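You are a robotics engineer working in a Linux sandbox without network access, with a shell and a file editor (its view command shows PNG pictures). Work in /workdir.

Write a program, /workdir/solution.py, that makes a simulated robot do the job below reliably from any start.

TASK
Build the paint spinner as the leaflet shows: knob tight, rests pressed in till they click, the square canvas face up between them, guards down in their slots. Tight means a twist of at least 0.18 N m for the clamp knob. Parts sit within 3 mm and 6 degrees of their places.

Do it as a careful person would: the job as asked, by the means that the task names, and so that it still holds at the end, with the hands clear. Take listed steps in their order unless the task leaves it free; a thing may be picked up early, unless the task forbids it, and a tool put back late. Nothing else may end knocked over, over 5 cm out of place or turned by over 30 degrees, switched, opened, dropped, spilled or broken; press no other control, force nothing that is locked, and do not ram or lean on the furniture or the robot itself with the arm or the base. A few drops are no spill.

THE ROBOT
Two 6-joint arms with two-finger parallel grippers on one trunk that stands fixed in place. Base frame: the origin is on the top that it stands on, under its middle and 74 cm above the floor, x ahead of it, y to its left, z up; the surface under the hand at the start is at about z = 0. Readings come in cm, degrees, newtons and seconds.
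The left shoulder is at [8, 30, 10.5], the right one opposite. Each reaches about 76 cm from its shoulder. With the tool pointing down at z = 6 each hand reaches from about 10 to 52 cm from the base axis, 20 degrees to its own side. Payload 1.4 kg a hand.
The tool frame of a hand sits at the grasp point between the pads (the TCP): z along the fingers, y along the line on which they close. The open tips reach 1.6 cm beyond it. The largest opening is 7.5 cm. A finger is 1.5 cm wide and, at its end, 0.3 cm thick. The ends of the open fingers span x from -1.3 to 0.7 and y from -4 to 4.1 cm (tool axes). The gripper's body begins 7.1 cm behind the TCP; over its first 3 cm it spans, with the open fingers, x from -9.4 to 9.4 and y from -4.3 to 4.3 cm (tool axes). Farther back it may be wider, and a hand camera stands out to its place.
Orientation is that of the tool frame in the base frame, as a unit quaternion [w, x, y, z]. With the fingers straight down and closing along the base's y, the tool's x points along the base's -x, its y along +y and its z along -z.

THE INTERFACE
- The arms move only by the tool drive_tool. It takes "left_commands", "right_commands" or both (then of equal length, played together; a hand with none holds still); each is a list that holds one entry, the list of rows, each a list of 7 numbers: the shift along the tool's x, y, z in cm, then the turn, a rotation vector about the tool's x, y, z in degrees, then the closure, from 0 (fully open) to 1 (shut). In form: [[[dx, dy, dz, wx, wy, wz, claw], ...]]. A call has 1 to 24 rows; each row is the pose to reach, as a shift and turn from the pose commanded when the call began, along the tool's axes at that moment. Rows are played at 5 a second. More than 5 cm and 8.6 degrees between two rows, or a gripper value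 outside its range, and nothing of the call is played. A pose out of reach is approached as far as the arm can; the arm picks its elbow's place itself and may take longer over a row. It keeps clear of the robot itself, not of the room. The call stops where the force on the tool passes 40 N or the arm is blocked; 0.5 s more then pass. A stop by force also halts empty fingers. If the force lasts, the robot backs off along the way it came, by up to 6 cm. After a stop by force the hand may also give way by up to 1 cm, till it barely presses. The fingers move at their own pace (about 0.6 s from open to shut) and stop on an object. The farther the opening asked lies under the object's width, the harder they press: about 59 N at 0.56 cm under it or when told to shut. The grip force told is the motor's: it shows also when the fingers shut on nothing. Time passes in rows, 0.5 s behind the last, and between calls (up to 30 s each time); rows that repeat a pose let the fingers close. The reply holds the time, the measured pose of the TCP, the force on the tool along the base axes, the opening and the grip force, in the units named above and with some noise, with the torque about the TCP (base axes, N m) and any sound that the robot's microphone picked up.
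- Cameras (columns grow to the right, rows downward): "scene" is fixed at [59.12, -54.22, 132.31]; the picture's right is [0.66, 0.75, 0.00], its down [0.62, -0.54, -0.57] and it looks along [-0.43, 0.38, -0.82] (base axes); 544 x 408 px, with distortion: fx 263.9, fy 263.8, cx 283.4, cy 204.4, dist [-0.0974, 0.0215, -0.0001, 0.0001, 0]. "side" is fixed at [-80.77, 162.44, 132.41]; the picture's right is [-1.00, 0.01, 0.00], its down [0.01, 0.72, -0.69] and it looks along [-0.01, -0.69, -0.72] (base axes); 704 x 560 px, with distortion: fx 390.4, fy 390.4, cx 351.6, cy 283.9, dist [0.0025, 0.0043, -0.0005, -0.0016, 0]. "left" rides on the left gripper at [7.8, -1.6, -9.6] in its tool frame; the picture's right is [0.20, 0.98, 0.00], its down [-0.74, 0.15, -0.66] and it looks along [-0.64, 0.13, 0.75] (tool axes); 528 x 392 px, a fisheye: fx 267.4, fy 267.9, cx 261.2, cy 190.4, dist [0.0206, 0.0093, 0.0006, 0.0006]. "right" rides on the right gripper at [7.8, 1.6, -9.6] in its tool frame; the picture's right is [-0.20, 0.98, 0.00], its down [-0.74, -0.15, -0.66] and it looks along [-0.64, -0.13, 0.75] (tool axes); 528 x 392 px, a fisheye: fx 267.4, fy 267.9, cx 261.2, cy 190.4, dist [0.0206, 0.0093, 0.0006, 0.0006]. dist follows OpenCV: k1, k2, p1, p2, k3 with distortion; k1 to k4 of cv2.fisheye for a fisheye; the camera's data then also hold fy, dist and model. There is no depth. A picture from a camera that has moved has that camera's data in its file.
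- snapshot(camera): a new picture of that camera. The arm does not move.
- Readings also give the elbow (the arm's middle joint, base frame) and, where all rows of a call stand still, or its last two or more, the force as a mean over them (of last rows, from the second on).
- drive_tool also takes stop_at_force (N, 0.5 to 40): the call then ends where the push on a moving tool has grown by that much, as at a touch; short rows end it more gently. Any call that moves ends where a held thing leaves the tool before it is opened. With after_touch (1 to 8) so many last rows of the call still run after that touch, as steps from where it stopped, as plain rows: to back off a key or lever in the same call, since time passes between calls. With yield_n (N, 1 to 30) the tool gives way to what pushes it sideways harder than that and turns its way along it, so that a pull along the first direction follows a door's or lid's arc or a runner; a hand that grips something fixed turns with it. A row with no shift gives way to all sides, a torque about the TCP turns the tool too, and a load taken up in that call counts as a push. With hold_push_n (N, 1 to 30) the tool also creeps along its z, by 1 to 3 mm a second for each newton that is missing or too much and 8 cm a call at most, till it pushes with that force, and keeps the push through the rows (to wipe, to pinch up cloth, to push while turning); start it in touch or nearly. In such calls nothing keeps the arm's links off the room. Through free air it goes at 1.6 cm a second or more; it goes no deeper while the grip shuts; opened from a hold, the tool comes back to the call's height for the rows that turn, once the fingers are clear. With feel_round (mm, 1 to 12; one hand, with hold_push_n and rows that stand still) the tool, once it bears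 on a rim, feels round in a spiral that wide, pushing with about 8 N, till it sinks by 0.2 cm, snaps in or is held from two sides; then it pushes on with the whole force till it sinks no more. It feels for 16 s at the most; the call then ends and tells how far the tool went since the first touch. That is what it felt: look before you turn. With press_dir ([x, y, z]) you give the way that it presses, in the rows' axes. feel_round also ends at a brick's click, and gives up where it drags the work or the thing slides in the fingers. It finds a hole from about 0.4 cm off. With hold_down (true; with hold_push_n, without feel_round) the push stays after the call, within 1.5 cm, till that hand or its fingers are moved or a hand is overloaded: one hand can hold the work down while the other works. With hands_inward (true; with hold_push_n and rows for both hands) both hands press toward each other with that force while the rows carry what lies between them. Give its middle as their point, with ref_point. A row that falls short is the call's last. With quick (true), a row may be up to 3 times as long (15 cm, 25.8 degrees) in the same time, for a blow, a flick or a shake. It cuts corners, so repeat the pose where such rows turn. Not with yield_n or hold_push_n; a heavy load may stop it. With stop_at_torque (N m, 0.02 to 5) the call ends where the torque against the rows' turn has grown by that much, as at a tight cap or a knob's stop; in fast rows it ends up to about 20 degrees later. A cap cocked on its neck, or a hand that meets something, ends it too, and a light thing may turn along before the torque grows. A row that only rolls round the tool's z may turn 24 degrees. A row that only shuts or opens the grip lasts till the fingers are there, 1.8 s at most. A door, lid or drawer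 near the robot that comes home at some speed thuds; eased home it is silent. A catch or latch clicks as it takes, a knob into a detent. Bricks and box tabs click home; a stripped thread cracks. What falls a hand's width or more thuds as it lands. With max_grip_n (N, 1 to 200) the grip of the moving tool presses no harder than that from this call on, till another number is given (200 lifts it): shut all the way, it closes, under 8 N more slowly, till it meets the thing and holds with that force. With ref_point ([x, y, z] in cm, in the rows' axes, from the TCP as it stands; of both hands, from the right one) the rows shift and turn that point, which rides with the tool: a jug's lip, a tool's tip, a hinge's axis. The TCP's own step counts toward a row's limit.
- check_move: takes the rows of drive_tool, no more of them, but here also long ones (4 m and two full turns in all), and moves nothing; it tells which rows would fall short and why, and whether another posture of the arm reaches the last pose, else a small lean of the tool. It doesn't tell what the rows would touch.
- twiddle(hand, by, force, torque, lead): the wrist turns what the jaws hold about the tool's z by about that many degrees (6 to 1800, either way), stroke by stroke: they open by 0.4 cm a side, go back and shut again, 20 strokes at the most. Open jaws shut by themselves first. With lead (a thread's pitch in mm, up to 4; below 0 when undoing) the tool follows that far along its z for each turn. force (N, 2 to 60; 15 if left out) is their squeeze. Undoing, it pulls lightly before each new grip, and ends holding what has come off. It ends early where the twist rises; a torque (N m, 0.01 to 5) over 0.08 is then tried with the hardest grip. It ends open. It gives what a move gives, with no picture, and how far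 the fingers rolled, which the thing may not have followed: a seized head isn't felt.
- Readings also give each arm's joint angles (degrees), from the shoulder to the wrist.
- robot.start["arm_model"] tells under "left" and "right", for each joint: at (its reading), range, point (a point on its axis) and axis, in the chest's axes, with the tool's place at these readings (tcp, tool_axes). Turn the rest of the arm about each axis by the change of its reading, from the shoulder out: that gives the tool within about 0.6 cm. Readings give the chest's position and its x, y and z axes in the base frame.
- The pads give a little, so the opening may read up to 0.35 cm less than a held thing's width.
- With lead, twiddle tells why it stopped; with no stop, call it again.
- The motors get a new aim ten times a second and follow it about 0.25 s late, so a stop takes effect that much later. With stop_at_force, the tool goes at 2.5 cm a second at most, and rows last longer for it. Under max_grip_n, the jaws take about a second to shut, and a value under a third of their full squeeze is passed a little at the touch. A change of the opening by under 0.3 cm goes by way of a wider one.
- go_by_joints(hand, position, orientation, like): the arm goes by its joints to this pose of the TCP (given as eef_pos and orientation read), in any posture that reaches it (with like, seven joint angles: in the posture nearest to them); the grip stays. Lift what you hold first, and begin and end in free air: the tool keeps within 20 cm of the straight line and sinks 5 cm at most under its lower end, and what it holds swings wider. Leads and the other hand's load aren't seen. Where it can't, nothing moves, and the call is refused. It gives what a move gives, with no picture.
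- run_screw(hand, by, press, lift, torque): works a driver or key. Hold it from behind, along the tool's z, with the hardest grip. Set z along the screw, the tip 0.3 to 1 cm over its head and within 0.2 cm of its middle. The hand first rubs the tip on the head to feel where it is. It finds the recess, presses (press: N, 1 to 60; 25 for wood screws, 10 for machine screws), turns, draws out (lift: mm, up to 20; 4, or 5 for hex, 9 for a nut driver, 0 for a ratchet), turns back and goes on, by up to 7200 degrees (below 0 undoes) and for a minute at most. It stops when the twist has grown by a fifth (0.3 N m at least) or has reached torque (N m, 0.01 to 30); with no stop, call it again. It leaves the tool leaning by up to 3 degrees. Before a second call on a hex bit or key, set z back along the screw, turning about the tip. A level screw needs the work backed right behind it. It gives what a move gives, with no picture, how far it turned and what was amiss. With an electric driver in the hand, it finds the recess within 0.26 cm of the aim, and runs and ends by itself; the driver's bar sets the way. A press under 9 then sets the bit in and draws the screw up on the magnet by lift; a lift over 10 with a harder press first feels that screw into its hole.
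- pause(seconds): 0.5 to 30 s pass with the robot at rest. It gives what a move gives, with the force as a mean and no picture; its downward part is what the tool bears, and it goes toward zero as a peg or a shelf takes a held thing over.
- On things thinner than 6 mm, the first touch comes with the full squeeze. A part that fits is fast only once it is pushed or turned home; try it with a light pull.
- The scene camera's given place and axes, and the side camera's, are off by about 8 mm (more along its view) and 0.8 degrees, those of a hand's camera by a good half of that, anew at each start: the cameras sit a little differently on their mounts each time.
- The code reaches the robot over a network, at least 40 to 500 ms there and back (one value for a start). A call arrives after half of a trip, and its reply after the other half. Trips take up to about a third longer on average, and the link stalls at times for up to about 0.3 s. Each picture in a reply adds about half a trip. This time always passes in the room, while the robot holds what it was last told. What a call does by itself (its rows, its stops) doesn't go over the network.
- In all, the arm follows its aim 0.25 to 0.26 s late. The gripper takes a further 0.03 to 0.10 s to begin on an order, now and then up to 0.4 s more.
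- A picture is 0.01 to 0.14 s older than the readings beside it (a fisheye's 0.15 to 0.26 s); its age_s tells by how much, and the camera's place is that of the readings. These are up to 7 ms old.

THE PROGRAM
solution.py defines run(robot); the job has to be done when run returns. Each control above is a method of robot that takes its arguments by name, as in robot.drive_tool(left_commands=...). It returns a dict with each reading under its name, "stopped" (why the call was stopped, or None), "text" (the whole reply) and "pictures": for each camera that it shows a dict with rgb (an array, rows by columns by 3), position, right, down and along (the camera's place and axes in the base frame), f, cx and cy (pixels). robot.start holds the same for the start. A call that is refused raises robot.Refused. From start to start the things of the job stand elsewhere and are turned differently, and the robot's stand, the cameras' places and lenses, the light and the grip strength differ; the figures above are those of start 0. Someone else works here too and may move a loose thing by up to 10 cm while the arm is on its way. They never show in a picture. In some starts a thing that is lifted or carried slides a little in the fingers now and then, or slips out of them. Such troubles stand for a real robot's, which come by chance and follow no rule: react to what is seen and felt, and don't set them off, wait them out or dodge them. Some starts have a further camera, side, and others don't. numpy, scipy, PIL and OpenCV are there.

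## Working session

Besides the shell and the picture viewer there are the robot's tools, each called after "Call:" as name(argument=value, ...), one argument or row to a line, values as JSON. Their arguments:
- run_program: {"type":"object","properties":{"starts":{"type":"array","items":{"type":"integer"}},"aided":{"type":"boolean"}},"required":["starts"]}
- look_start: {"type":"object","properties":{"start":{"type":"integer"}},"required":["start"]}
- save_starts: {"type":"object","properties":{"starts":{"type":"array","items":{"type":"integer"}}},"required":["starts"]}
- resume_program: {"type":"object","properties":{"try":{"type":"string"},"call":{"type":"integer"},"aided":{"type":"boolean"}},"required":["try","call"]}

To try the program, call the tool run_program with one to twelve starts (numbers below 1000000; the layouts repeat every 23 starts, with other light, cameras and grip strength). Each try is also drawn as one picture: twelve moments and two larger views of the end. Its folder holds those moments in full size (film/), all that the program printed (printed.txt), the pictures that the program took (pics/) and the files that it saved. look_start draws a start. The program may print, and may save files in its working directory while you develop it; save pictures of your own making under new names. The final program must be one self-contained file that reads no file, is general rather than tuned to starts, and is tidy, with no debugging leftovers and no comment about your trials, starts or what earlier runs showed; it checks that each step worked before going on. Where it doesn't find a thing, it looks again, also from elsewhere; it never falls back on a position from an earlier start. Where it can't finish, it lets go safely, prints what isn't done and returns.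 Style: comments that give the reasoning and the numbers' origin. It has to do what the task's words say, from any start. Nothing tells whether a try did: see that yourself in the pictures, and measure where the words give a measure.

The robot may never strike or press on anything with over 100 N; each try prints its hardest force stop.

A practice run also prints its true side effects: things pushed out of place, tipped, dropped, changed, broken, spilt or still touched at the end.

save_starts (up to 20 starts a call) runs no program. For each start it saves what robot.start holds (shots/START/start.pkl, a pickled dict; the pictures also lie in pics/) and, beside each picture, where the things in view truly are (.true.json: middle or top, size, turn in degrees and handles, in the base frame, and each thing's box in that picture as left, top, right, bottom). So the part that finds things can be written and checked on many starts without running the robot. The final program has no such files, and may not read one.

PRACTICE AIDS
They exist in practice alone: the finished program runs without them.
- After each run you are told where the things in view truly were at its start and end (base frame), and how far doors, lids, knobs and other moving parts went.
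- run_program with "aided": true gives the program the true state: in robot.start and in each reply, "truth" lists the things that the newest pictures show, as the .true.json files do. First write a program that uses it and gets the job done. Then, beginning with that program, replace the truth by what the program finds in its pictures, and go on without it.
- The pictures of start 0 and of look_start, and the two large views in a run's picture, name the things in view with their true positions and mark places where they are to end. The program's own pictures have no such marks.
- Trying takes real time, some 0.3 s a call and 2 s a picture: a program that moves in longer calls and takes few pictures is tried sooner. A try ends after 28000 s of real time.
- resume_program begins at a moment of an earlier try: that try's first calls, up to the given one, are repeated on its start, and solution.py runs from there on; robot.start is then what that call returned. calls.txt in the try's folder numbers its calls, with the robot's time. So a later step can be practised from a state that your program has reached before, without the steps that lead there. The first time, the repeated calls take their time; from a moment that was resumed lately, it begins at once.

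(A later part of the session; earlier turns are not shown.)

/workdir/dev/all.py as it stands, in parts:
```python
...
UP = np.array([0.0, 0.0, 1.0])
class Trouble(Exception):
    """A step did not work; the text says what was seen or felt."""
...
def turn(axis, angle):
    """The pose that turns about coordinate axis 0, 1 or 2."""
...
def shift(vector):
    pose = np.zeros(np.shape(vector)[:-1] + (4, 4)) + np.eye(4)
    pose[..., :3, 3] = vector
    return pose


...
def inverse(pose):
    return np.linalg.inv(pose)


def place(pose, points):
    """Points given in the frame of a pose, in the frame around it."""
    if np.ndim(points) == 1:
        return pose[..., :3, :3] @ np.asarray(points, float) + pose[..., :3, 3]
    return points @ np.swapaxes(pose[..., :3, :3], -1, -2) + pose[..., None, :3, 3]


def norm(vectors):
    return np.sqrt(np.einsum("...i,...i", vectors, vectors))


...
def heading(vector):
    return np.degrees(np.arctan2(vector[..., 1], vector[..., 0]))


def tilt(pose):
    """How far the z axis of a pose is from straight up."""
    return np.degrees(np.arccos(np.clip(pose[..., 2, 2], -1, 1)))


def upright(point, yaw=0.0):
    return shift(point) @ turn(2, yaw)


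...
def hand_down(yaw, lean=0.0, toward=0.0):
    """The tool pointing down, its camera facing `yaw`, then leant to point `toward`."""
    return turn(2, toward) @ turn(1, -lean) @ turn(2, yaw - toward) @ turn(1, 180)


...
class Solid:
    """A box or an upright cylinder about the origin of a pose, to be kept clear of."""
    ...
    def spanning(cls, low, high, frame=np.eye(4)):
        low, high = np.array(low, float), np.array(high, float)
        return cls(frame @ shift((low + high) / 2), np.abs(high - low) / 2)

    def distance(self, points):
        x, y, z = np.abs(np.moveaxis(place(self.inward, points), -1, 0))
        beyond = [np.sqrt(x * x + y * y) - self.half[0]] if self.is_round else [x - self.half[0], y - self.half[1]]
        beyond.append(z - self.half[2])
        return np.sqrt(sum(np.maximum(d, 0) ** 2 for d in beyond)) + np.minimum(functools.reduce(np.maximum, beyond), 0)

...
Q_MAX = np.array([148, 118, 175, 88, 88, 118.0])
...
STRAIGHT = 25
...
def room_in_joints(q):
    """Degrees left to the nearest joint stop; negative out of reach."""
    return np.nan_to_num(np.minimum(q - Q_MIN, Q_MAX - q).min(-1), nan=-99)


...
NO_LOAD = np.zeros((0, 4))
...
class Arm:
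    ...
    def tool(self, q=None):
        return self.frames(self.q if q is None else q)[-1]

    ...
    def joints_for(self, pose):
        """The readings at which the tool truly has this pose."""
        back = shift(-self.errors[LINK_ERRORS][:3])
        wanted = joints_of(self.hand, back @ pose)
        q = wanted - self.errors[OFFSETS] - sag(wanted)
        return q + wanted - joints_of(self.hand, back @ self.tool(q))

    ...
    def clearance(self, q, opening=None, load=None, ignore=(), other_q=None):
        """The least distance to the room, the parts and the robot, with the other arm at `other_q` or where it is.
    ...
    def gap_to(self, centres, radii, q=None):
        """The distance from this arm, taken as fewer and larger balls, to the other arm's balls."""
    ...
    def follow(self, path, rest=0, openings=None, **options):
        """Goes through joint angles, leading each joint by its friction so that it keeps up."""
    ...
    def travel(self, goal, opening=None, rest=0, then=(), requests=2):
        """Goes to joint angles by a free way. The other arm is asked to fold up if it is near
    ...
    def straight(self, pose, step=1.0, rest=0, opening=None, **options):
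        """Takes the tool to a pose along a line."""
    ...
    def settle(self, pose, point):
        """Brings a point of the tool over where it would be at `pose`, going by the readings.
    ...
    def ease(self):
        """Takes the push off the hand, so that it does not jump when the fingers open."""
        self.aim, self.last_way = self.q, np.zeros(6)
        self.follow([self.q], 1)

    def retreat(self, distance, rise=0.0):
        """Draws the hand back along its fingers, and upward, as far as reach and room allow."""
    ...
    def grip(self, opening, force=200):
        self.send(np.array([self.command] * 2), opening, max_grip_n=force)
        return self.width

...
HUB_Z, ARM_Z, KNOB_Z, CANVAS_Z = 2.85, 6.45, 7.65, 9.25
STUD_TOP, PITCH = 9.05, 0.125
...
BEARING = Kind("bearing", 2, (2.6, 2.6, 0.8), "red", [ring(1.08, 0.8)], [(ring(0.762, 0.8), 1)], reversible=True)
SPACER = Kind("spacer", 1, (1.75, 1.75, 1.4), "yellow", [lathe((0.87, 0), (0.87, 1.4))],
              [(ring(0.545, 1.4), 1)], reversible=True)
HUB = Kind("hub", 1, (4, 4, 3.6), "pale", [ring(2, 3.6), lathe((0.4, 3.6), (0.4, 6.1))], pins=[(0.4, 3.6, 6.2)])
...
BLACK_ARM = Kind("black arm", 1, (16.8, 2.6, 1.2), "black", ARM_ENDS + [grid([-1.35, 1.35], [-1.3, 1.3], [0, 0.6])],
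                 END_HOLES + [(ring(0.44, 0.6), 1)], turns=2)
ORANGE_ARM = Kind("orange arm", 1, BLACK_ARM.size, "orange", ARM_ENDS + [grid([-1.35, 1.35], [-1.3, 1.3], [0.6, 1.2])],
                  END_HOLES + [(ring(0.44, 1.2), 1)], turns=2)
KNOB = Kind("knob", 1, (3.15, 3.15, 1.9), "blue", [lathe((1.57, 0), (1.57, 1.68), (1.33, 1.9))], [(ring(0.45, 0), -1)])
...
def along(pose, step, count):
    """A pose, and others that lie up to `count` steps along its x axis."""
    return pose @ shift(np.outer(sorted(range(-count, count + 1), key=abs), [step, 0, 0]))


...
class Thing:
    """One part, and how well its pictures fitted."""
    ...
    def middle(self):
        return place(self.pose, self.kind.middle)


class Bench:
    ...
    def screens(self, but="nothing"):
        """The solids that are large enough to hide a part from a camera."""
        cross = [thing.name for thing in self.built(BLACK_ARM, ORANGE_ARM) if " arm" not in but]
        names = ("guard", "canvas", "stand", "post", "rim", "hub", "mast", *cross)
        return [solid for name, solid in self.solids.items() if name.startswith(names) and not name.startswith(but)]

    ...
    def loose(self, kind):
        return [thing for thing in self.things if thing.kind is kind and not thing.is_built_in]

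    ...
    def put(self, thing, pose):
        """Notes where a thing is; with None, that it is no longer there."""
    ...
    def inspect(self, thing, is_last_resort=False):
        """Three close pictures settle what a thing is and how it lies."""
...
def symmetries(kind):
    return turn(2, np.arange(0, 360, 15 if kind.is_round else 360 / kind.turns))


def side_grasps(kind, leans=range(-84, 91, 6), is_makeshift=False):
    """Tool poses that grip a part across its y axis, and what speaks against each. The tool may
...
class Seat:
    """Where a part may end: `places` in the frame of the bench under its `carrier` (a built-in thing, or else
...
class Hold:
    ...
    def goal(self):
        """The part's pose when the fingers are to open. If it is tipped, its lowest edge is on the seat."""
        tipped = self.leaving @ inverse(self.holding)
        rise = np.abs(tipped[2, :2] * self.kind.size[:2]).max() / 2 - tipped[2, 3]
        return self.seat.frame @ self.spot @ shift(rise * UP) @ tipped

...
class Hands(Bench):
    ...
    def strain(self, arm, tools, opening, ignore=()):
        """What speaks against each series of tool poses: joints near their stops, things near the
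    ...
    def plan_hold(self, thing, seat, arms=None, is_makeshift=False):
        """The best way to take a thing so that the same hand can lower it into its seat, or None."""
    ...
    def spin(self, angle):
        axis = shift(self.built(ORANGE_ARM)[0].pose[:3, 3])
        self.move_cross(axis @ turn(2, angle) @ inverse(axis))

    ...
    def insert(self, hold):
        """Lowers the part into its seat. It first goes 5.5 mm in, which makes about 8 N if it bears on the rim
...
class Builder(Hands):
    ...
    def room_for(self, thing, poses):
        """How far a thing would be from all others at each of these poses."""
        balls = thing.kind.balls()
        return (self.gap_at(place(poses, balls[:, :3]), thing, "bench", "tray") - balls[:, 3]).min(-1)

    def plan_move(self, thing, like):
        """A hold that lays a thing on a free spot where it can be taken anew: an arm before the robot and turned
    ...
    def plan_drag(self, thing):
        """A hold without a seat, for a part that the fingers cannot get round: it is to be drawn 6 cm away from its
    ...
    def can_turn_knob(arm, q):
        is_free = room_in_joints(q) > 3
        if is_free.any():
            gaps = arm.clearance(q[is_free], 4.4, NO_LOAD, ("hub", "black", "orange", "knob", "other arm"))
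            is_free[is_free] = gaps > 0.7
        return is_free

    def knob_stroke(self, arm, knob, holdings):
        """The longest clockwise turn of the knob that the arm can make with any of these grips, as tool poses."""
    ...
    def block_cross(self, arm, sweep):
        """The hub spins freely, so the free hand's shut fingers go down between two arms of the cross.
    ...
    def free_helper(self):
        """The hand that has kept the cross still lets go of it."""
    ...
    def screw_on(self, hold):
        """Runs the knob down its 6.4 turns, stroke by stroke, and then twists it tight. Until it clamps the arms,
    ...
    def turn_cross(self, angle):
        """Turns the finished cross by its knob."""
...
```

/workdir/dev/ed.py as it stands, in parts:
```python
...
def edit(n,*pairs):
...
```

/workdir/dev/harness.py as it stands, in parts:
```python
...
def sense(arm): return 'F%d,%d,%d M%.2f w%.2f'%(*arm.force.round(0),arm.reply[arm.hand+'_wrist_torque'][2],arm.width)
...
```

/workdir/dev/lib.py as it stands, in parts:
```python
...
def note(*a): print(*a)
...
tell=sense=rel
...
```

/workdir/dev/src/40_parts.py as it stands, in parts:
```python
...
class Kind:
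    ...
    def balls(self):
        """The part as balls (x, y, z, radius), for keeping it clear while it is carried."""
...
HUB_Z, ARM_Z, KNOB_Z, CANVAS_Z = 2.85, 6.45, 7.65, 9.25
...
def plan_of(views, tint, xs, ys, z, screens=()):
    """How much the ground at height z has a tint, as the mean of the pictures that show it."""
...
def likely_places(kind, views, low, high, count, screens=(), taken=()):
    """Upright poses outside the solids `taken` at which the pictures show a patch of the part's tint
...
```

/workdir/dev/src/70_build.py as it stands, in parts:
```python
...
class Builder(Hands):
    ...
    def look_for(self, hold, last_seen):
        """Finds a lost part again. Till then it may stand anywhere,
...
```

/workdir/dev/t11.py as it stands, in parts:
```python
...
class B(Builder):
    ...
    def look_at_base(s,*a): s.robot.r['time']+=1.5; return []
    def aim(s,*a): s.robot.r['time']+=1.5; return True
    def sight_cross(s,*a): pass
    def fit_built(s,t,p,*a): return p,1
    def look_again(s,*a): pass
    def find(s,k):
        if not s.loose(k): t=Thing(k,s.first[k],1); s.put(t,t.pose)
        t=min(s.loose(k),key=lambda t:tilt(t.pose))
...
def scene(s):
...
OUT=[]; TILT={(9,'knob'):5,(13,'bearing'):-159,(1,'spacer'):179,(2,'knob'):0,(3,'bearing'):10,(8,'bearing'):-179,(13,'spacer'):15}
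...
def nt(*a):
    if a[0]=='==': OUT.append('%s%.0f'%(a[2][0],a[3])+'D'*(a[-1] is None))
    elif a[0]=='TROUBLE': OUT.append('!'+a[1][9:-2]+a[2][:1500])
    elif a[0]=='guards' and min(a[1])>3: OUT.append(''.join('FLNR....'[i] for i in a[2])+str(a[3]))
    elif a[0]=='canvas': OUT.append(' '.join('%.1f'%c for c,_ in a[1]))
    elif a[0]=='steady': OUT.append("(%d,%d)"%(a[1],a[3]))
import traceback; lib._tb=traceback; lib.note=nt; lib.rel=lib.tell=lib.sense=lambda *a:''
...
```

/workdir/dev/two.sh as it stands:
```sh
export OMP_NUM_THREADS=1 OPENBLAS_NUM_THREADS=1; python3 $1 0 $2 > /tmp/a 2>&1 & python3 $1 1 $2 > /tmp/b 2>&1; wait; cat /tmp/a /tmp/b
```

View /workdir/dev/a.png

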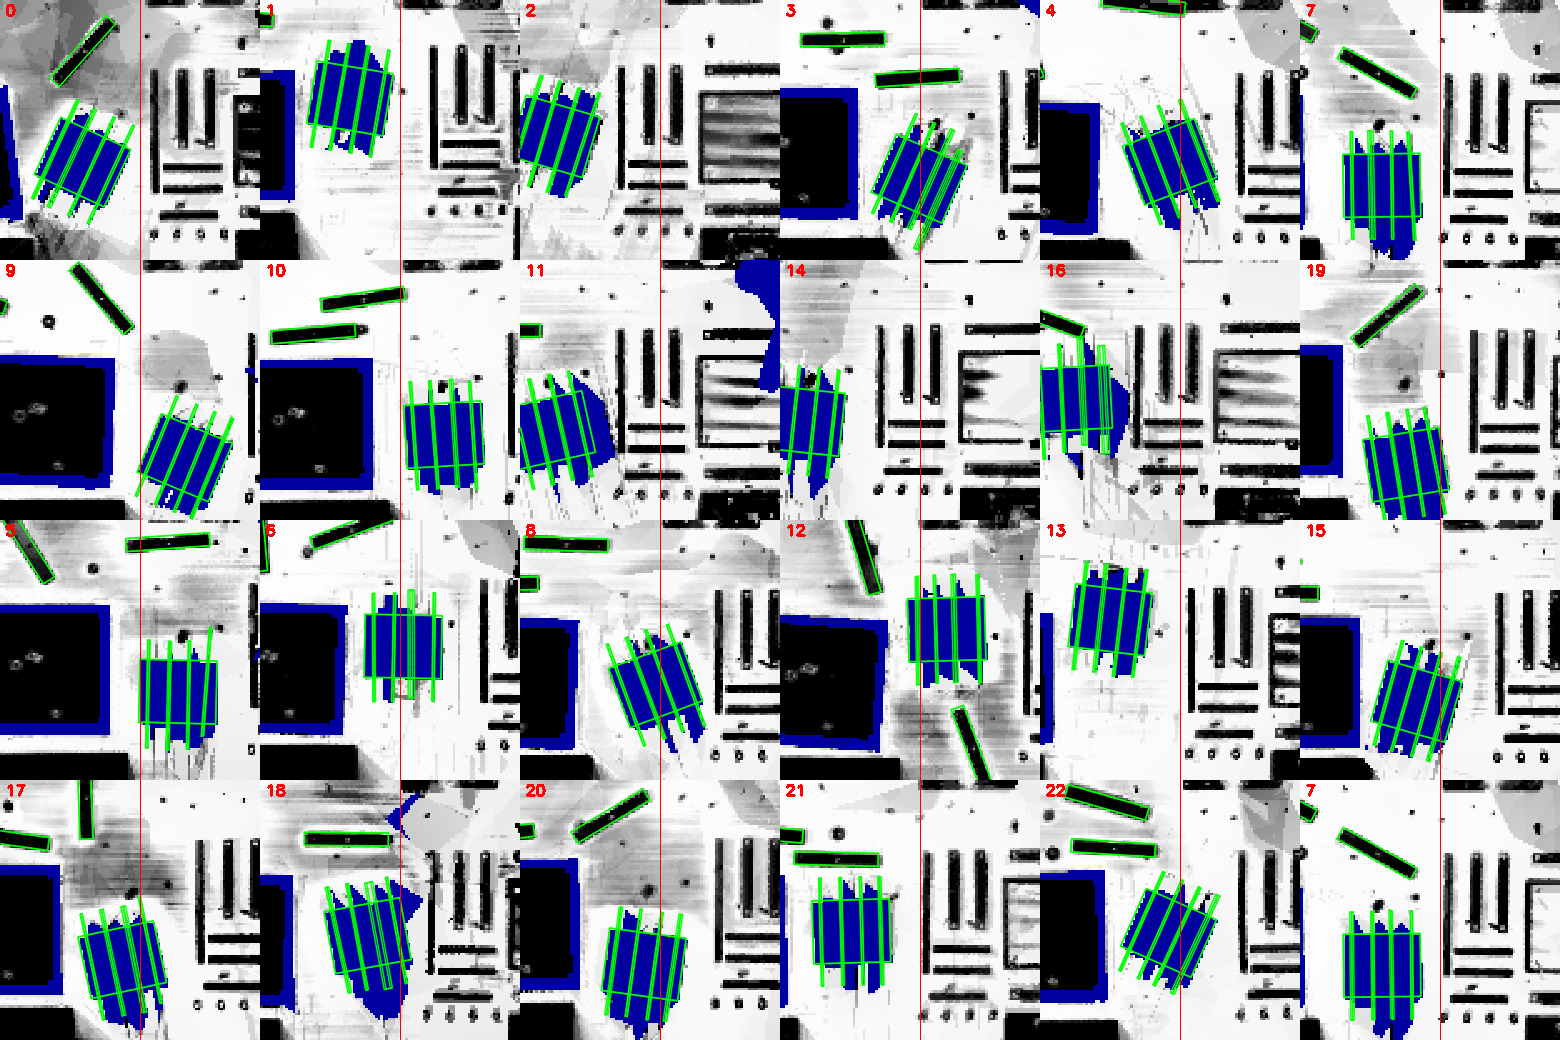

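```bash
cd /workdir/dev; cp -r src src_033; cat ed.py; sed -n '/^def likely_places/,$p' src/40_parts.py | tail -18; cat > /tmp/e.py <<'E'
from ed import edit
edit(10,"""Q_MIN = np.array([-148, -88, 2, -88, -88, -118.0])""","""# The joints' ranges, less 2 degrees. The elbow is straight at 14 degrees, and must not snap through.
Q_MIN = np.array([-148, -88, 18, -88, -88, -118.0])""")
edit(20,"""            via = np.clip(via, Q_MIN + 2, Q_MAX - 2)
""","""            via = np.clip(via, Q_MIN + 2, Q_MAX - 2)
            via[2] = max(via[2], STRAIGHT)
""")
edit(50,"""    def add_base(self):
""",'''    def find_other_kit(self, beyond):
        """Past the guards, the bare wood ends where another kit lies. Its parts are flat, but tip at a touch."""
        ys = beyond + np.arange(0, 60, 0.5)
        wood = plan_of(self.views, "wood", np.arange(22, 44.0), ys, 0.5, self.screens())[0]
        edge = ys[((wood < 0.4).mean(0) > 0.5).argmax()]
        self.solids["other kit"] = Solid.spanning([16, edge - 0.5, -50], [200, 200, 2.2])

    def add_base(self):
""")
edit(50,"""        # What else lies about, such as another kit's parts, is flat and is only to be flown over.
""","""        # What else lies about, such as a part that has not been made out, is flat and is only to be flown over.
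""")
edit(50,"""[6.3, 7.7, 2])
""","""[6.3, 7.7, 2])
            if "other kit" not in self.solids:
                self.find_other_kit(middle[1] + 10)
""")
edit(50,"""        found = []
        for pose in likely_places(""","""        taken += [solid for name, solid in self.solids.items() if name.startswith(("leaflet ", "other kit"))]
        found = []
        for pose in likely_places(""")
edit(70,("    def block_cross(self, arm, sweep):","    def free_helper(self):"),'''    def block_cross(self, arm, sweep):
        """The hub spins freely, so the free hand's shut fingers go down between two arms of the cross. It leans far
        out, to stay clear of the other arm in all the postures of `sweep`. The search closes in on its best finds."""
        low, high = [-180, -180, 30, -60], [180, 180, 75, 60]
        choices = self.rng.uniform(low, high, (4000, 4))
        for spread in (12, 7, 4, 0):
            around, yaw, lean, aside = choices.T
            tips = place(self.base @ turn(2, around), [7, 0, ARM_Z + 0.45])
            tools = shift(tips) @ hand_down(yaw, lean, heading(self.base[:3, 3] - tips) + aside) @ shift(-0.7 * UP)
            q = arm.joints_for(tools[:, None] @ shift(np.outer([0, -2, -5], UP)))
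            good = np.flatnonzero((room_in_joints(q).min(1) > 3) & (q[..., 2].min(1) > STRAIGHT))[:400]
            gaps = arm.clearance(q[good], 0.1, ignore=["other arm"]).min(1)
            own, own_radii = arm.balls(q[good][:, ::2], 0.1)
            apart = np.min([arm.other.gap_to(own, own_radii, posture) for posture in sweep], (0, 2))
            ranks = np.argsort(20 * (gaps < 0.6) - gaps.clip(max=1.5) - apart.clip(max=3)
                               + np.abs(q[good, 0] - arm.q).max(1) / 300)[:8]
            kept = choices[good[ranks]]
            choices = np.vstack([kept, self.rng.normal(kept.repeat(12, 0), spread).clip(low, high)])
        note('block', len(good), gaps[ranks[0]], apart[ranks[0]], q[good[ranks[0]], 0], kept[0])
        if gaps[ranks[0]] < 0.6:
            raise Trouble("the free hand cannot reach the cross")
        best = good[ranks[0]]
        arm.travel(q[best, 2], 0.1, 2, requests=0)
        arm.is_busy = True
        arm.straight(tools[best], 1.2, 2)
        arm.settle(tools[best], UP)

''')
E
PYTHONPATH=.:$PYTHONPATH python3 /tmp/e.py; grep -h "block" ../runs/03[12]_*/notes.txt | cut -c1-150 | head -40
```

```text
import glob
def edit(n,*pairs):
    p=glob.glob('/workdir/dev/src/%s*.py'%n)[0] if isinstance(n,int) else n; s=open(p).read()
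    for a,b in zip(pairs[::2],pairs[1::2]):
        if isinstance(a,tuple):
            assert s.count(a[0])==1,(s.count(a[0]),a[0]); i=s.index(a[0]); j=s.index(a[1],i+1) if a[1] else len(s); s=s[:i]+b+s[j:]
        else:
            assert s.count(a)==1,(s.count(a),a); s=s.replace(a,b)
    open(p,'w').write(s)
        for yaw in [0] if kind.is_round else np.arange(0, 360 / kind.turns, 2 if kind is GUARD else 4):
            body = Solid(turn(2, yaw), [*half, 9], kind.is_round)
            gap = body.distance(grid(span, span, [0])).reshape(len(span), -1)
            inside, around = gap < 0.05, (gap > 0.5) & (gap < 1.3)
            stencil = inside / inside.sum() - around / around.sum()
            responses.append(cv2.filter2D(plan, -1, stencil, borderType=cv2.BORDER_REPLICATE))
            options.append((level, yaw))
    best, which = np.max(responses, 0), np.argmax(responses, 0)
    for solid in taken:
        best[solid.distance(grid(xs, ys, [solid.pose[2, 3]])).reshape(best.shape) < 0.4] = 0
    poses = []
    while len(poses) < count and best.max() > 0.03:
        i, j = np.unravel_index(best.argmax(), best.shape)
        level, yaw = options[which[i, j]]
        poses.append(upright([xs[i], ys[j], level], yaw))
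        best[Solid(poses[-1], [*half, 9]).distance(grid(xs, ys, [0])).reshape(best.shape) < 1.2] = 0
    return poses

[391 882s] block 42 0.68 0.56 [ -66.3    23.35  108.37    3.81  -44.8  -101.81]
[384 800s] block 28 1.06 0.32 [-70.29  10.17 121.85   6.32 -15.17  94.89]
[393 880s] block 26 1.73 -2.15 [-55.07  41.78  68.19  28.8    9.34 -46.28]
[394 830s] block 75 1.77 2.52 [-71.61  14.27 138.92 -28.35 -43.02  78.62]
[402 1035s] block 49 0.85 1.31 [-66.99  13.14 132.84 -19.45 -26.77 101.39]
[318 740s] block 37 0.95 0.61 [-54.38  20.35 111.81 -10.39 -15.68 -77.49]
[315 695s] block 100 1.52 2.43 [-15.03  18.12 111.75  11.27  46.74   3.75]
[307 631s] block 57 1.52 3.18 [-13.57  39.72  73.88  58.46  47.02 -11.66]
[320 750s] block 23 0.65 1.21 [ -70.13   36.59   88.07    9.82  -43.68 -110.59]
[302 669s] block 20 0.82 0.92 [-74.43  45.34  72.61  16.5  -23.84  80.62]
[327 656s] block 25 0.86 0.29 [-49.42  55.07  50.42  32.31  30.03 -55.08]
[326 685s] block 48 1.61 1.46 [-76.82  28.91 100.55  11.33 -39.    65.21]
[328 645s] block 52 0.75 -2.35 [-60.28  11.29 147.81 -38.69 -51.73  60.62]
[347 782s] block 57 2.15 1.69 [-71.    11.88 133.18 -10.6  -40.64  85.63]
[372 840s] block 45 0.89 0.51 [ -57.14    8.66  131.     -6.92  -37.08 -108.75]
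[432 878s] block 69 1.34 0.55 [-72.93  20.11 127.18  -5.19 -64.29  60.56]
[460 1012s] block 29 1.16 -0.44 [-74.32  35.3   90.1   14.45 -29.8   86.46]
[348 764s] block 42 0.83 -0.08 [-57.39   9.21 130.76  -6.4  -40.84 -94.87]
[382 901s] block 39 0.64 0.96 [-75.82  30.81 102.24   6.4  -49.48  61.56]
[375 848s] block 54 1.94 -0.54 [-63.26  21.44 105.88  17.19 -21.1   84.09]
[374 771s] block 53 1.28 0.8 [-47.61   0.36 137.79 -16.97  -9.43 -73.41]
[340 756s] block 57 1.02 3.28 [-74.99  37.14 105.21 -23.33 -40.22  90.31]
[363 743s] block 48 2.26 -1.28 [-72.31  20.03 109.12  11.42 -30.96  60.85]
[303 752s] block 40 0.77 2.06 [-57.08  21.39 129.4  -49.9  -10.73 -54.2 ]  File "/tmp/e.py", line 57
    ''')
    ^
SyntaxError: unterminated triple-quoted string literal (detected at line 57)
```

```bash
cd /workdir/dev; python3 - <<'E'
s=open('/tmp/e.py').read()
s=s.replace('''    def add_base(self):
""")
edit(50,"""        # What else''',"""    def add_base(self):
''')
edit(50,\"\"\"        # What else""").replace('30, -60], [180, 180, 75, 60]','30, -50], [180, 180, 75, 50]')
s+='''
edit(70,("    def screw_on(self, hold):","    def turn_cross(self"),\'\'\'    def screw_on(self, hold):
        """Runs the knob down its 6.4 turns, stroke by stroke, and then twists it tight. Until it clamps the arms,
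        only the friction of a 12 N push (8 mm too deep) keeps the hub from turning along."""
        self.insert(hold)
        arm, knob = hold.arm, upright(hold.pose[:3, 3])
        first = knob @ turn(2, -np.arange(0, 170, 5)) @ inverse(knob) @ arm.tool(arm.aim)
        first = first[:max(2, np.minimum.accumulate(self.can_turn_knob(arm, arm.joints_for(first))).sum())]
        stroke = whole = self.knob_stroke(arm, knob, side_grasps(KNOB, range(-12, 37, 6))[1])
        note('stroke', len(first), len(stroke), stroke[0][:3, 2], arm.joints_for(stroke[[0, -1]]))
        sweep = arm.joints_for(np.vstack([first[::4], stroke[::3], stroke[-1:]]))
        self.block_cross(arm.other, sweep)
        arm.load, turned, overdue, is_down = NO_LOAD, 0, 3200, False
        while turned < 7000:
            if turned > overdue and not is_down or len(stroke) < 10:
                # The cross must have got past the other hand, or that hand is too much in the way.
                overdue, stroke = max(overdue, turned + 900), whole
                self.free_helper()
                self.sight_cross(self.look_at_base(arm), self.arms)
                self.block_cross(arm.other, sweep)
            tools = shift(-min(PITCH * turned / 360, 0.8) * UP) @ (stroke if turned else first)
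            try:
                if turned:
                    self.regrip_knob(arm, tools)
                rows = arm.joints_for(shift(-0.8 * UP) @ tools)
                if not is_down:
                    # Near the end the strokes are slower, so that the stop does not come too late.
                    rows = np.vstack([rows[1::3 if turned < 1900 else 2], rows[-1]])
                    is_down = arm.follow(rows, 0, 0, stop_at_torque=0.15, quick=True)
                elif self.tighten(arm, rows):
                    return arm.ease()
                else:
                    is_down = abs(arm.torque[2]) > 0.15
            except OutOfReach:
                # The robot finds its hands too near each other here, so the strokes are to end 15 degrees short of it.
                here = np.abs(arm.joints_for(stroke) - arm.q).sum(1).argmin()
                stroke = max(stroke[:max(here - 3, 0)], stroke[here + 4:], key=len)
                note('cut', here, len(stroke))
                arm.grip(4.4)
            turned += 5 * (len(tools) - 1)
            note(' turned', turned, arm.tool()[2, 3], sense(arm), tell(KNOB, BLACK_ARM, HUB))
        raise Trouble("the knob does not come tight")

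    @staticmethod
    def tighten(arm, rows):
        """Turns on by single rows, and returns whether the knob has come tight. Friction puts the torque reading out
        by 0.1 N m, and part of the twist is lost under the knob, so it takes 0.4 N m for the 0.18 that are asked."""
        for row in rows[1:]:
            arm.follow([row], 1, 0)
            note(' twist', sense(arm), tell(KNOB, BLACK_ARM, HUB))
            if abs(arm.torque[2]) > 0.4:
                return True
        return False

    @staticmethod
    def regrip_knob(arm, tools):
        """Takes the push off, opens, rolls back along a stroke and shuts again."""
        if arm.reply["stopped"] or arm.opening:
            arm.grip(4.4)
            arm.retreat(2.5)
        else:
            arm.follow([arm.joints_for(shift(0.8 * UP) @ arm.tool(arm.aim))] * 3, 0, [0, 0, 4.4])
        back = arm.joints_for(tools[::-1])
        back = back[np.abs(back[:, 5] - arm.aim[5]).argmin():]
        rows = np.vstack([back[1::3], back[-1], back[-1], back[-1]])
        arm.follow(rows, 0, np.r_[np.full(len(rows) - 1, 4.4), 0], quick=True, max_grip_n=30)

\'\'\')
'''
open('/tmp/e.py','w').write(s)
E
PYTHONPATH=.:$PYTHONPATH python3 /tmp/e.py && diff -r src src_033 | wc -l
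sed -i "s/    elif a\[0\]=='steady'/    elif a[0]=='block': OUT.append('<%.1f %.1f %s>'%(a[2],a[3],a[-1].round()))\n    elif a[0]=='steady'/" t11.py
python3 - <<'E'
s=open('/workdir/dev/t11.py').read()
s=s.replace("    def look_again(s,*a): pass\n","    def look_again(s,*a): pass\n    def find_other_kit(s,y): s.solids['other kit']=Solid.spanning([16,max(y,s.base[1,3]+40),-50],[200,200,2.2])\n")
open('/workdir/dev/t11.py','w').write(s)
E
cd ..; time N=7 sh dev/two.sh dev/t11.py '[11,21,2,16,18,14]'
```

```text
151
11 BEA r3 SPA r0 BEA r0 HUB r1 BLA r0 ORA r0 KNO r0 <0.9 1.0 [137.  52.  59.  25.]> | cpu 11 sim 515
2 BEA r2 SPA r0 BEA r5 HUB r1 BLA r3 ORA r0 KNO r5 r5D r3 <1.7 -2.9 [ 179. -167.   43.  -47.]> [26s] | cpu 40 sim 607
18 BEA r0 SPA r0 BEA r0 HUB r0 BLA r0 ORA r0 KNO r3 <0.7 1.2 [ 134. -164.   49.    5.]> | cpu 11 sim 523
21 BEA r0 SPA r0 BEA r0 HUB r0 BLA l0D r1 [17s] ORA r0 KNO r0 <1.4 0.5 [-166.   41.   75.  -25.]> | cpu 25 sim 551
16 BEA r2 SPA r0 BEA r0 HUB r1 BLA r2 ORA r1 KNO r0 <1.5 2.5 [ 180. -156.   62.  -49.]> | cpu 11 sim 534
14 BEA r0 SPA r0 BEA r0 HUB r1 BLA r2 ORA r2 KNO r0 <1.0 3.2 [ 179. -157.   66.  -47.]> | cpu 16 sim 508
real	1m2.811s
user	1m50.462s
sys	0m3.119s
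```

```bash
cd /workdir/dev; cat > /tmp/e.py <<'E'
from ed import edit
edit(70,"""        self.block_cross(arm.other, sweep)
        arm.load, turned, overdue, is_down = NO_LOAD, 0, 3200, False
""","""        self.block_cross(arm.other, sweep)
        first, stroke = first[:len(self.clear_of_helper(arm, first, 2, 0))], self.clear_of_helper(arm, whole)
        note('trimmed', len(first), len(stroke), arm.other.gap_to(*arm.balls(arm.joints_for(stroke), 4.4)).min())
        arm.load, turned, overdue, is_down = NO_LOAD, 0, 3200, False
""",
"first[:len(self.clear_of_helper(arm, first, 2, 0))]","self.clear_of_helper(arm, first, 2, 0)",
"        stroke = whole = self.knob_stroke","        whole = self.knob_stroke",
"note('stroke', len(first), len(stroke), stroke[0][:3, 2], arm.joints_for(stroke[[0, -1]]))","note('stroke', len(first), len(whole))",
"first[::4], stroke[::3], stroke[-1:]","first[::4], whole[::3], whole[-1:]",
"""                overdue, stroke = max(overdue, turned + 900), whole
                self.free_helper()
                self.sight_cross(self.look_at_base(arm), self.arms)
                self.block_cross(arm.other, sweep)
""","""                self.free_helper()
                self.sight_cross(self.look_at_base(arm), self.arms)
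                self.block_cross(arm.other, sweep)
                overdue, stroke = max(overdue, turned + 900), self.clear_of_helper(arm, whole)
""",
"    def free_helper(self):",'''    @staticmethod
    def clear_of_helper(arm, stroke, least=18, middle=0.5):
        """Shortens a stroke, to `least` poses at most, till it keeps off the other arm: at its start
        if the tight spot comes before its `middle`, or else at its end."""
        gaps = arm.other.gap_to(*arm.balls(arm.joints_for(stroke), 4.4))
        while len(stroke) > least and gaps.min() < -0.3:
            kept = slice(1, None) if gaps.argmin() < middle * len(gaps) else slice(-1)
            stroke, gaps = stroke[kept], gaps[kept]
        return stroke

    def free_helper(self):''')
E
PYTHONPATH=.:$PYTHONPATH python3 /tmp/e.py
sed -i "s/    elif a\[0\]=='steady'/    elif a[0]=='trimmed': OUT.append('%d %d %.1f'%a[1:])\n    elif a[0]=='steady'/" t11.py
cd ..; grep -B3 -A3 " drag " runs/0[23]*/notes.txt | grep -E "== (black|orange).* None" | cut -c1-200;  N=7 sh dev/two.sh dev/t11.py '[2,13,0,7]'
```

```text
runs/025_start113/notes.txt-[279 623s] == black arm 111 left 0.12 [ 0.02 -0.12 -0.99] [-0.03  0.17  3.19] 0.1 None
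runs/031_start188/notes.txt-[252 618s] == black arm 110 right 0.2 [ 0.3   0.34 -0.89] [-7.08 -0.31  3.08] 0.1 None
runs/031_start188/notes.txt-[268 688s] == black arm 110 right 0.04 [ 0.38  0.21 -0.9 ] [-7.2  -0.13  3.09] 0.1 None
runs/031_start188/notes.txt-[291 778s] == black arm 110 right 0.05 [ 0.37  0.22 -0.9 ] [-7.19 -0.14  3.09] 0.1 None
runs/032_start205/notes.txt-[233 527s] == black arm 132 left 0.1 [-0.46 -0.12 -0.88] [-6.64  0.18  3.07] 0.1 None
2 BEA r2 SPA r0 BEA r5 HUB r1 BLA r3 ORA r0 KNO r5 r5D r3 <1.7 -2.9 [ 179. -167.   43.  -47.]> 2 18 -1.5 [26s] | cpu 40 sim 600
0 BEA l0D r0 SPA r0 BEA r0 HUB r0 BLA r0 ORA r0 KNO r0 <1.1 3.2 [94. 45. 71. 48.]> 25 34 2.4 | cpu 15 sim 564
13 BEA r0 SPA r2 r0 BEA r0 HUB r0 BLA r0 ORA r0 KNO r0 <1.7 3.2 [-177. -140.   68.  -36.]> 24 34 2.4 | cpu 20 sim 551
7 BEA r0 SPA r0 BEA r0 HUB r0 BLA r0 ORA r0 KNO r0 <1.1 2.9 [-175. -153.   66.  -50.]> 25 34 2.5 | cpu 10 sim 517
```

```bash
cd /workdir; cat > /tmp/q.py <<'E'
import sys; sys.path.insert(0,'dev')
from t11 import *
import t11
b=scene(2)
for t in list(b.things):
    if t.kind in (BEARING,SPACER,HUB,BLACK_ARM,ORANGE_ARM,KNOB): b.put(t,None)
def add(k,P): c=Thing(k,None,1); c.is_built_in=True; b.put(c,P)
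for k,z,y in ((HUB,HUB_Z,0),(BLACK_ARM,ARM_Z,0),(ORANGE_ARM,ARM_Z,90)): add(k,b.base@upright(z*UP,y))
print(b.base[:3,3], heading(b.base[:3,0]), b.solids['stand'].pose[:3,3])
arm=b.right; knob=upright([*b.base[:2,3],STUD_TOP-.6])
whole=b.knob_stroke(arm, knob, side_grasps(KNOB, range(-12, 37, 6))[1]); Q=arm.joints_for(whole); print(Q[[0,-1]],whole[0][:3,2])
arm.travel(Q[17],4.4)
for ang in (0,22,23,22):
    b.spin(ang); t11.OUT.clear()
    b.block_cross(b.left,Q[::3]); print(t11.OUT,b.left.q)
    c,r=arm.balls(Q,4.4); print(b.left.gap_to(c,r).round(1))
    o,s=b.left.balls(b.left.q); D=norm(c[:,:,None]-o)-r[:,None]-s; k,i,j=np.unravel_index(D.argmin(),D.shape); print(D.min(),k,i,r[i],c[k,i],j,s[j],o[j])
    b.free_helper()
E
python3 /tmp/q.py
```

```text
[ 35.8 -28.    0. ] 2.0 [36.1  -1.37  2.  ]
[[ 11.36   7.59 100.4   71.52  -0.   -73.64]
 [ -3.78   7.2  100.85  71.46   0.    76.22]] [ 0.  0. -1.]
['<1.1 2.8 [ 142. -147.   52.  -14.]>'] [-75.89  38.17  87.44   3.54 -21.03  81.93]
[3.6 3.5 3.4 3.3 3.3 3.3 3.3 3.3 3.3 3.2 3.2 3.2 3.2 3.2 3.2 3.2 3.3 3.3 3.4 3.2 3.2 3.  2.9 3.  3.1 3.4 3.7 4.2 4.4 4.3 4.1 4.  3.8 3.7]
3.4421307051812833 22 86 2.3 [ 29.02 -23.07  20.25] 85 1.6 [ 25.44 -20.33  14.46]
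['<1.5 2.2 [ 143. -154.   48.  -15.]>'] [-75.16  38.98  82.53  13.06 -17.74  86.13]
[3.1 3.1 3.3 3.6 3.5 3.5 3.5 3.3 3.3 3.2 3.1 3.1 3.1 3.1 3.1 3.1 2.9 2.6 2.4 2.3 2.3 2.4 2.4 2.4 2.6 2.9 3.3 3.8 4.3 4.4 4.3 4.1 4.  3.9]
2.761815992292191 19 86 2.3 [ 27.98 -25.    20.25] 13 4.4 [ 19.6  -21.34  22.69]
['<1.5 0.7 [101.  27.  58.  46.]>'] [-65.52  31.53  96.18  -2.49 -27.72 -77.54]
[0.7 0.9 1.3 1.6 1.9 2.3 2.8 3.2 3.1 3.  3.  2.9 2.9 2.9 2.9 2.9 2.8 2.8 2.8 2.8 2.8 2.7 2.2 1.9 1.6 1.5 1.5 1.5 1.7 1.6 1.7 1.8 1.9 2.2]
1.2486022825772731 0 63 1.2523809523809524 [ 33.08 -19.51  16.55] 77 1.6 [ 31.48 -15.73  16.36]
['<0.7 2.3 [133.  44.  56.   2.]>'] [-66.85  30.54 100.53  -5.5  -20.44 -99.8 ]
[2.3 2.6 3.  3.1 3.  2.9 2.9 2.9 2.9 2.9 2.9 2.9 2.9 2.9 3.  3.1 3.2 3.3 3.5 3.6 3.7 3.2 2.8 2.5 2.3 2.3 2.3 2.5 2.7 3.1 3.6 3.8 3.6 3.4]
2.756316917419027 25 86 2.3 [ 30.53 -21.49  20.25] 13 4.4 [ 24.93 -14.28  22.75]
```

```bash
cd /workdir/dev; cat > /tmp/e.py <<'E'
from ed import edit
edit(70,"first[::4], whole[::3]","first[:10:3], whole[::3]")
E
PYTHONPATH=.:$PYTHONPATH python3 /tmp/e.py; cd ..; (N=7 python3 dev/t11.py 0 '[2]' > /tmp/a 2>&1 &) ; cat > /tmp/q.py <<'E'
import sys; sys.path.insert(0,'dev')
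from t11 import *
import t11
b=scene(13)
for t in b.things: print(t.name,t.middle,heading(t.pose[:3,0]).round(),tilt(t.pose).round()) if t.middle[0]<26 else 0
be=max(b.loose(BEARING),key=lambda t:tilt(t.pose)); o=b.loose(ORANGE_ARM)[0]
b.put(be,shift([18.9,-32.7,0])); b.put(o,upright([20.2,-24.6,0],-80)); 
print(b.room_for(be,be.pose[None]))
b.put(be,shift([18.9,-32.7,0]))
for c in (0.3,-.2,-.5):
    b.left.caution=b.right.caution=c
    h=b.plan_drag(be); print(c,h.cost,h.way_out,h.arm.hand)
    seat=Seat(b, None, shift(4 * UP) @ symmetries(BEARING), 1)
    h=b.plan_hold(be,seat); print(h and h.cost)
    h=b.plan_move(o,o.pose); print(h and (h.cost,h.goal[:3,3]))
E
python3 /tmp/q.py; sleep 15; cat /tmp/a
```

```text
orange arm 105 [ 18.9 -24.4   0.6] -95.0 0.0
black arm 106 [ 13.  -11.4   0.6] 179.0 0.0
hub 107 [ 24.4 -42.6   3. ] 98.0 0.0
rest 108 [ 19.9  -49.1    2.05] 106.0 0.0
rest 109 [ 25.5  -47.4    2.05] 106.0 0.0
rest 110 [ 21.6  -54.6    2.05] 106.0 0.0Traceback (most recent call last):
  File "/tmp/q.py", line 6, in <module>
    be=max(b.loose(BEARING),key=lambda t:tilt(t.pose)); o=b.loose(ORANGE_ARM)[0]
ValueError: max() iterable argument is empty
```

```bash
cd /workdir; sed -i 's/be=max(b.loose(BEARING),key=lambda t:tilt(t.pose))/be=Thing(BEARING,None,1)/' /tmp/q.py; cat >> /tmp/q.py <<'E'
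print({n:(s.pose[:3,3],s.half) for n,s in b.solids.items() if n.startswith(('board','tray'))}, BEARING.size)
draw=b.rng.uniform; tip=be.middle+.7*UP
yaws = draw(-180, 180, 3000)
tools = shift(tip) @ hand_down(yaws, draw(12, 60, 3000), yaws + draw(-50, 50, 3000)) @ shift([-0.45, 0, -1.55])
ways = place(turn(2, np.arange(0, 360, 15)), [6, 0, 0]); feet=[a.foot for a in b.arms]
gaps = b.room_for(be, shift(ways * np.linspace(0.2, 1, 5)[:, None, None]) @ be.pose)
merit=(gaps.clip(max=2.5).mean(0) + 2 * gaps.min(0).clip(max=0.5)+ cdist(tip + ways, feet).min(1).clip(max=14))
for way,g,m in zip(ways,gaps.T,merit):
    drawn = [shift(step) @ tools for step in (way / 4, way / 2, way, way + 3 * UP)]
    series = np.stack([tools, tools @ shift(-3 * UP), *drawn], 1)
    print(way,g,m.round(1),b.strain(b.right, series, 0.1, [be.name]).min())
E
python3 /tmp/q.py; cat /tmp/a
```

```text
orange arm 105 [ 18.9 -24.4   0.6] -95.0 0.0
black arm 106 [ 13.  -11.4   0.6] 179.0 0.0
hub 107 [ 24.4 -42.6   3. ] 98.0 0.0
rest 108 [ 19.9  -49.1    2.05] 106.0 0.0
rest 109 [ 25.5  -47.4    2.05] 106.0 0.0
rest 110 [ 21.6  -54.6    2.05] 106.0 0.0
[0.25]
0.3 0.20436187916035414 [-1.55 -5.8   0.  ] right
None
(np.float64(2.8188826016978616), array([ 17., -24.,   0.]))
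-0.2 0.23308265899856173 [-1.55 -5.8   0.  ] right
None
(np.float64(2.8188826016978616), array([ 17., -24.,   0.]))
-0.5 0.15598526208916216 [-1.55 -5.8   0.  ] right
4.577453463977993
(np.float64(2.797450718818444), array([ 17., -24.,   0.]))
{'tray': (array([ 39.5 , -19.  ,   0.65]), array([12.79, 12.79,  0.65]))} [2.6 2.6 0.8]
[6. 0. 0.] [-0.8  -0.8  -0.8  -0.18  0.81] 12.0 inf
[5.8  1.55 0.  ] [-0.8  -0.8  -0.8  -0.34  0.85] 12.0 inf
[5.2 3.  0. ] [-0.8  -0.8  -0.8  -0.61  0.51] 11.9 inf
[4.24 4.24 0.  ] [-0.73 -0.8  -0.8  -0.8  -0.21] 11.7 inf
[3.  5.2 0. ] [-0.52 -0.8  -0.8  -0.8  -0.8 ] 11.7 inf
[1.55 5.8  0.  ] [-0.26 -0.76 -0.8  -0.8  -0.8 ] 11.7 inf
[0. 6. 0.] [ 0.04 -0.17 -0.38 -0.58 -0.79] 11.4 inf
[-1.55  5.8   0.  ] [0.35 0.46 0.56 0.67 0.77] 13.1 0.04688409261597832
[-3.   5.2  0. ] [0.66 1.07 1.48 1.89 2.3 ] 12.7 0.04983059247928782
[-4.24  4.24  0.  ] [0.94 1.63 2.31 3.   3.69] 11.8 0.17161191472860232
[-5.2  3.   0. ] [1.17 2.09 3.01 3.93 4.85] 10.9 1.1897741888503974
[-5.8   1.55  0.  ] [1.34 2.42 3.51 4.6  5.69] 10.5 3.657406594770463
[-6.  0.  0.] [1.43 2.61 3.79 4.98 6.16] 10.8 2.900180277897379
[-5.8  -1.55  0.  ] [1.44 2.64 3.84 5.03 6.23] 11.6 0.6282461680806675
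[-5.2 -3.   0. ] [1.38 2.5  3.63 4.78 5.95] 12.9 0.07956879355379308
[-4.24 -4.24  0.  ] [1.23 2.22 3.31 4.45 5.61] 14.3 0.07956879355379308
[-3.  -5.2  0. ] [1.02 1.89 2.96 4.1  5.26] 15.8 0.07041479374973464
[-1.55 -5.8   0.  ] [0.76 1.55 2.62 3.76 4.93] 17.0 0.050786925169302034
[-0. -6.  0.] [0.46 1.2  2.3  3.46 3.54] 16.7 0.04030190204837438
[ 1.55 -5.8   0.  ] [0.15 0.9  2.04 3.22 2.51] 15.9 0.030606660765013234
[ 3.  -5.2  0. ] [-0.16  0.69  1.71  2.74  2.2 ] 15.1 0.05699410775148753
[ 4.24 -4.24  0.  ] [-0.44  0.38  1.16  2.15  2.76] 14.3 0.26866987556069205
[ 5.2 -3.   0. ] [-0.67 -0.23  0.53  1.3   2.07] 13.3 1.2927965940699928
[ 5.8  -1.55  0.  ] [-0.8  -0.67 -0.26  0.24  1.08] 12.3 inf
2 BEA r2 SPA r0 BEA r5 HUB r1 BLA r3 ORA r0 KNO r5 r5D r3 <1.5 -2.9 [ 169. -153.   49.  -47.]> 2 34 0.7 [27s] | cpu 42 sim 609
```

```bash
cd /workdir; grep -H "\] stroke" runs/0[23]*/notes.txt | awk '$4<12{print $1,$4,$5}' | tr '\n' ';'; grep -A9 "\] stroke" runs/031_start186/notes.txt | cut -c1-220 | head -30
```

```text
runs/022_start25/notes.txt:[388 6 34;runs/024_start87/notes.txt:[338 5 34;runs/028_start137/notes.txt:[317 7 34;runs/029_start147/notes.txt:[343 2 29;runs/029_start160/notes.txt:[424 7 34;runs/030_start170/notes.txt:[379 11 30;runs/030_start183/notes.txt:[353 7 34;runs/031_start186/notes.txt:[393 7 34;runs/031_start193/notes.txt:[315 11 30;runs/032_start202/notes.txt:[375 5 34;runs/032_start206/notes.txt:[363 8 34;[393 880s] stroke 7 34 [ 0.  0. -1.] [[ 12.04   6.09 101.54  70.38  -0.27 -73.9 ]
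 [ -3.62   5.52 102.19  70.31  -0.27  75.45]]
[393 880s] block 26 1.73 -2.15 [-55.07  41.78  68.19  28.8    9.34 -46.28]
[399 894s]  turned 30 10.56 F-1,-3,4 M0.06 w3.04  | kno 0.2,0.2 z8.4 y65 t7 | bla 0.1,-0.0 z6.2 y-44 t2 | hub 0.1,0.1 z2.8 y68 t2
[401 896s] text: right hand out of reach, approached as far as the arm can: row 1 (row 1: the arm would meet the other arm; short by 0.6 cm and 9.0 degrees)
[402 897s] text: right hand out of reach, approached as far as the arm can: row 1 (row 1: the arm would meet the other arm; short by 1.0 cm and 0.0 degrees)
[402 897s] TROUBLE OutOfReach('the right arm would meet the robot') 
[405 904s] knob 0.92*
[416 933s] inspect knob 138 0.02 [21.49 12.95  0.95] 0.0
[416 933s] knob 0.18* 0.06
```

```bash
cd /workdir/dev; cat > /tmp/e.py <<'E'
from ed import edit
edit(70,"""        sweep = arm.joints_for(np.vstack([first[:10:3]""","""        if tilt(first[0]) < 155:
            # A hand that leans so far would swing into the other one, so it takes a new grip first.
            arm.load, first = NO_LOAD, whole
            self.leave_knob(arm)
            arm.travel(arm.joints_for(whole[0] @ shift(-2.5 * UP)))
        sweep = arm.joints_for(np.vstack([first[:10:3]""",
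"""                if turned:
                    self.regrip_knob""","""                if turned or arm.opening:
                    self.regrip_knob""",
"""                note('cut', here, len(stroke))
                arm.grip(4.4)
""","""                note('cut', here, len(stroke))
                self.leave_knob(arm)
""",
('''    @staticmethod
    def regrip_knob(arm, tools):''',"            arm.follow([arm.joints_for(shift(0.8"),'''    @staticmethod
    def leave_knob(arm):
        arm.grip(4.4)
        arm.retreat(2.5)

    def regrip_knob(self, arm, tools):
        """Takes the push off, opens, rolls back along a stroke and shuts again."""
        if arm.reply["stopped"]:
            self.leave_knob(arm)
        elif not arm.opening:
''',
"""        if is_lost:
            self.look_for(hold, last_held)
""","""        if is_lost:
            self.look_for(hold, last_held)
        else:
            self.check_neighbours(hold)
""")
edit(60,"""        arm.retreat(0, 3)

""",'''        arm.retreat(0, 3)
        self.check_neighbours(hold)

    def check_neighbours(self, hold):
        """An arm that the part touched may have been shifted along with it."""
        balls = hold.kind.balls()
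        for other in self.loose(BLACK_ARM) + self.loose(ORANGE_ARM):
            gaps = self.solids[other.name].distance(place(hold.source, balls[:, :3])) - balls[:, 3]
            if other is not hold.thing and gaps.min() < 0.5:
                self.inspect(other)

''')
E
PYTHONPATH=.:$PYTHONPATH python3 /tmp/e.py; sed -n '/def screw_on/,/def turn_cross/p' src/70_build.py
python3 - <<'E'
s=open('/workdir/dev/t11.py').read()
s=s.replace("    def look_again(s,*a): pass\n","    def look_again(s,*a): pass\n    def inspect(s,t,*a): OUT.append('insp')\n")
open('/workdir/dev/t11.py','w').write(s)
E
cd ..;  N=8 sh dev/two.sh dev/t11.py '[2,9]'
```

```text
    def screw_on(self, hold):
        """Runs the knob down its 6.4 turns, stroke by stroke, and then twists it tight. Until it clamps the arms,
        only the friction of a 12 N push (8 mm too deep) keeps the hub from turning along."""
        self.insert(hold)
        arm, knob = hold.arm, upright(hold.pose[:3, 3])
        first = knob @ turn(2, -np.arange(0, 170, 5)) @ inverse(knob) @ arm.tool(arm.aim)
        first = first[:max(2, np.minimum.accumulate(self.can_turn_knob(arm, arm.joints_for(first))).sum())]
        whole = self.knob_stroke(arm, knob, side_grasps(KNOB, range(-12, 37, 6))[1])
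        note('stroke', len(first), len(whole))
        if tilt(first[0]) < 155:
            # A hand that leans so far would swing into the other one, so it takes a new grip first.
            arm.load, first = NO_LOAD, whole
            self.leave_knob(arm)
            arm.travel(arm.joints_for(whole[0] @ shift(-2.5 * UP)))
        sweep = arm.joints_for(np.vstack([first[:10:3], whole[::3], whole[-1:]]))
        self.block_cross(arm.other, sweep)
        first, stroke = self.clear_of_helper(arm, first, 2, 0), self.clear_of_helper(arm, whole)
        note('trimmed', len(first), len(stroke), arm.other.gap_to(*arm.balls(arm.joints_for(stroke), 4.4)).min())
        arm.load, turned, overdue, is_down = NO_LOAD, 0, 3200, False
        while turned < 7000:
            if turned > overdue and not is_down or len(stroke) < 10:
                # The cross must have got past the other hand, or that hand is too much in the way.
                self.free_helper()
                self.sight_cross(self.look_at_base(arm), self.arms)
                self.block_cross(arm.other, sweep)
                overdue, stroke = max(overdue, turned + 900), self.clear_of_helper(arm, whole)
            tools = shift(-min(PITCH * turned / 360, 0.8) * UP) @ (stroke if turned else first)
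            try:
                if turned or arm.opening:
                    self.regrip_knob(arm, tools)
                rows = arm.joints_for(shift(-0.8 * UP) @ tools)
                if not is_down:
                    # Near the end the strokes are slower, so that the stop does not come too late.
                    rows = np.vstack([rows[1::3 if turned < 1900 else 2], rows[-1]])
                    is_down = arm.follow(rows, 0, 0, stop_at_torque=0.15, quick=True)
                elif self.tighten(arm, rows):
                    return arm.ease()
                else:
                    is_down = abs(arm.torque[2]) > 0.15
            except OutOfReach:
                # The robot finds its hands too near each other here, so the strokes are to end 15 degrees short of it.
                here = np.abs(arm.joints_for(stroke) - arm.q).sum(1).argmin()
                stroke = max(stroke[:max(here - 3, 0)], stroke[here + 4:], key=len)
                note('cut', here, len(stroke))
                self.leave_knob(arm)
            turned += 5 * (len(tools) - 1)
            note(' turned', turned, arm.tool()[2, 3], sense(arm), tell(KNOB, BLACK_ARM, HUB))
        raise Trouble("the knob does not come tight")

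    @staticmethod
    def tighten(arm, rows):
        """Turns on by single rows, and returns whether the knob has come tight. Friction puts the torque reading out
        by 0.1 N m, and part of the twist is lost under the knob, so it takes 0.4 N m for the 0.18 that are asked."""
        for row in rows[1:]:
            arm.follow([row], 1, 0)
            note(' twist', sense(arm), tell(KNOB, BLACK_ARM, HUB))
            if abs(arm.torque[2]) > 0.4:
                return True
        return False

    @staticmethod
    def leave_knob(arm):
        arm.grip(4.4)
        arm.retreat(2.5)

    def regrip_knob(self, arm, tools):
        """Takes the push off, opens, rolls back along a stroke and shuts again."""
        if arm.reply["stopped"]:
            self.leave_knob(arm)
        elif not arm.opening:
            arm.follow([arm.joints_for(shift(0.8 * UP) @ arm.tool(arm.aim))] * 3, 0, [0, 0, 4.4])
        back = arm.joints_for(tools[::-1])
        back = back[np.abs(back[:, 5] - arm.aim[5]).argmin():]
        rows = np.vstack([back[1::3], back[-1], back[-1], back[-1]])
        arm.follow(rows, 0, np.r_[np.full(len(rows) - 1, 4.4), 0], quick=True, max_grip_n=30)

    def turn_cross(self, angle):
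2 BEA r2 SPA r0 BEA r5 HUB r1 BLA r3 ORA r0 KNO r5 r5D r3 <0.9 0.7 [ 161. -135.   46.  -38.]> 34 34 0.8 [32s] RES (1,0) r0 | cpu 50 sim 728
9 BEA r0 SPA r0 BEA r0 HUB r0 BLA r2 ORA r1 KNO r8 r5 <1.3 2.9 [121.   9.  71.   7.]> 32 32 2.6 RES (6,0) r1 | cpu 26 sim 662
```

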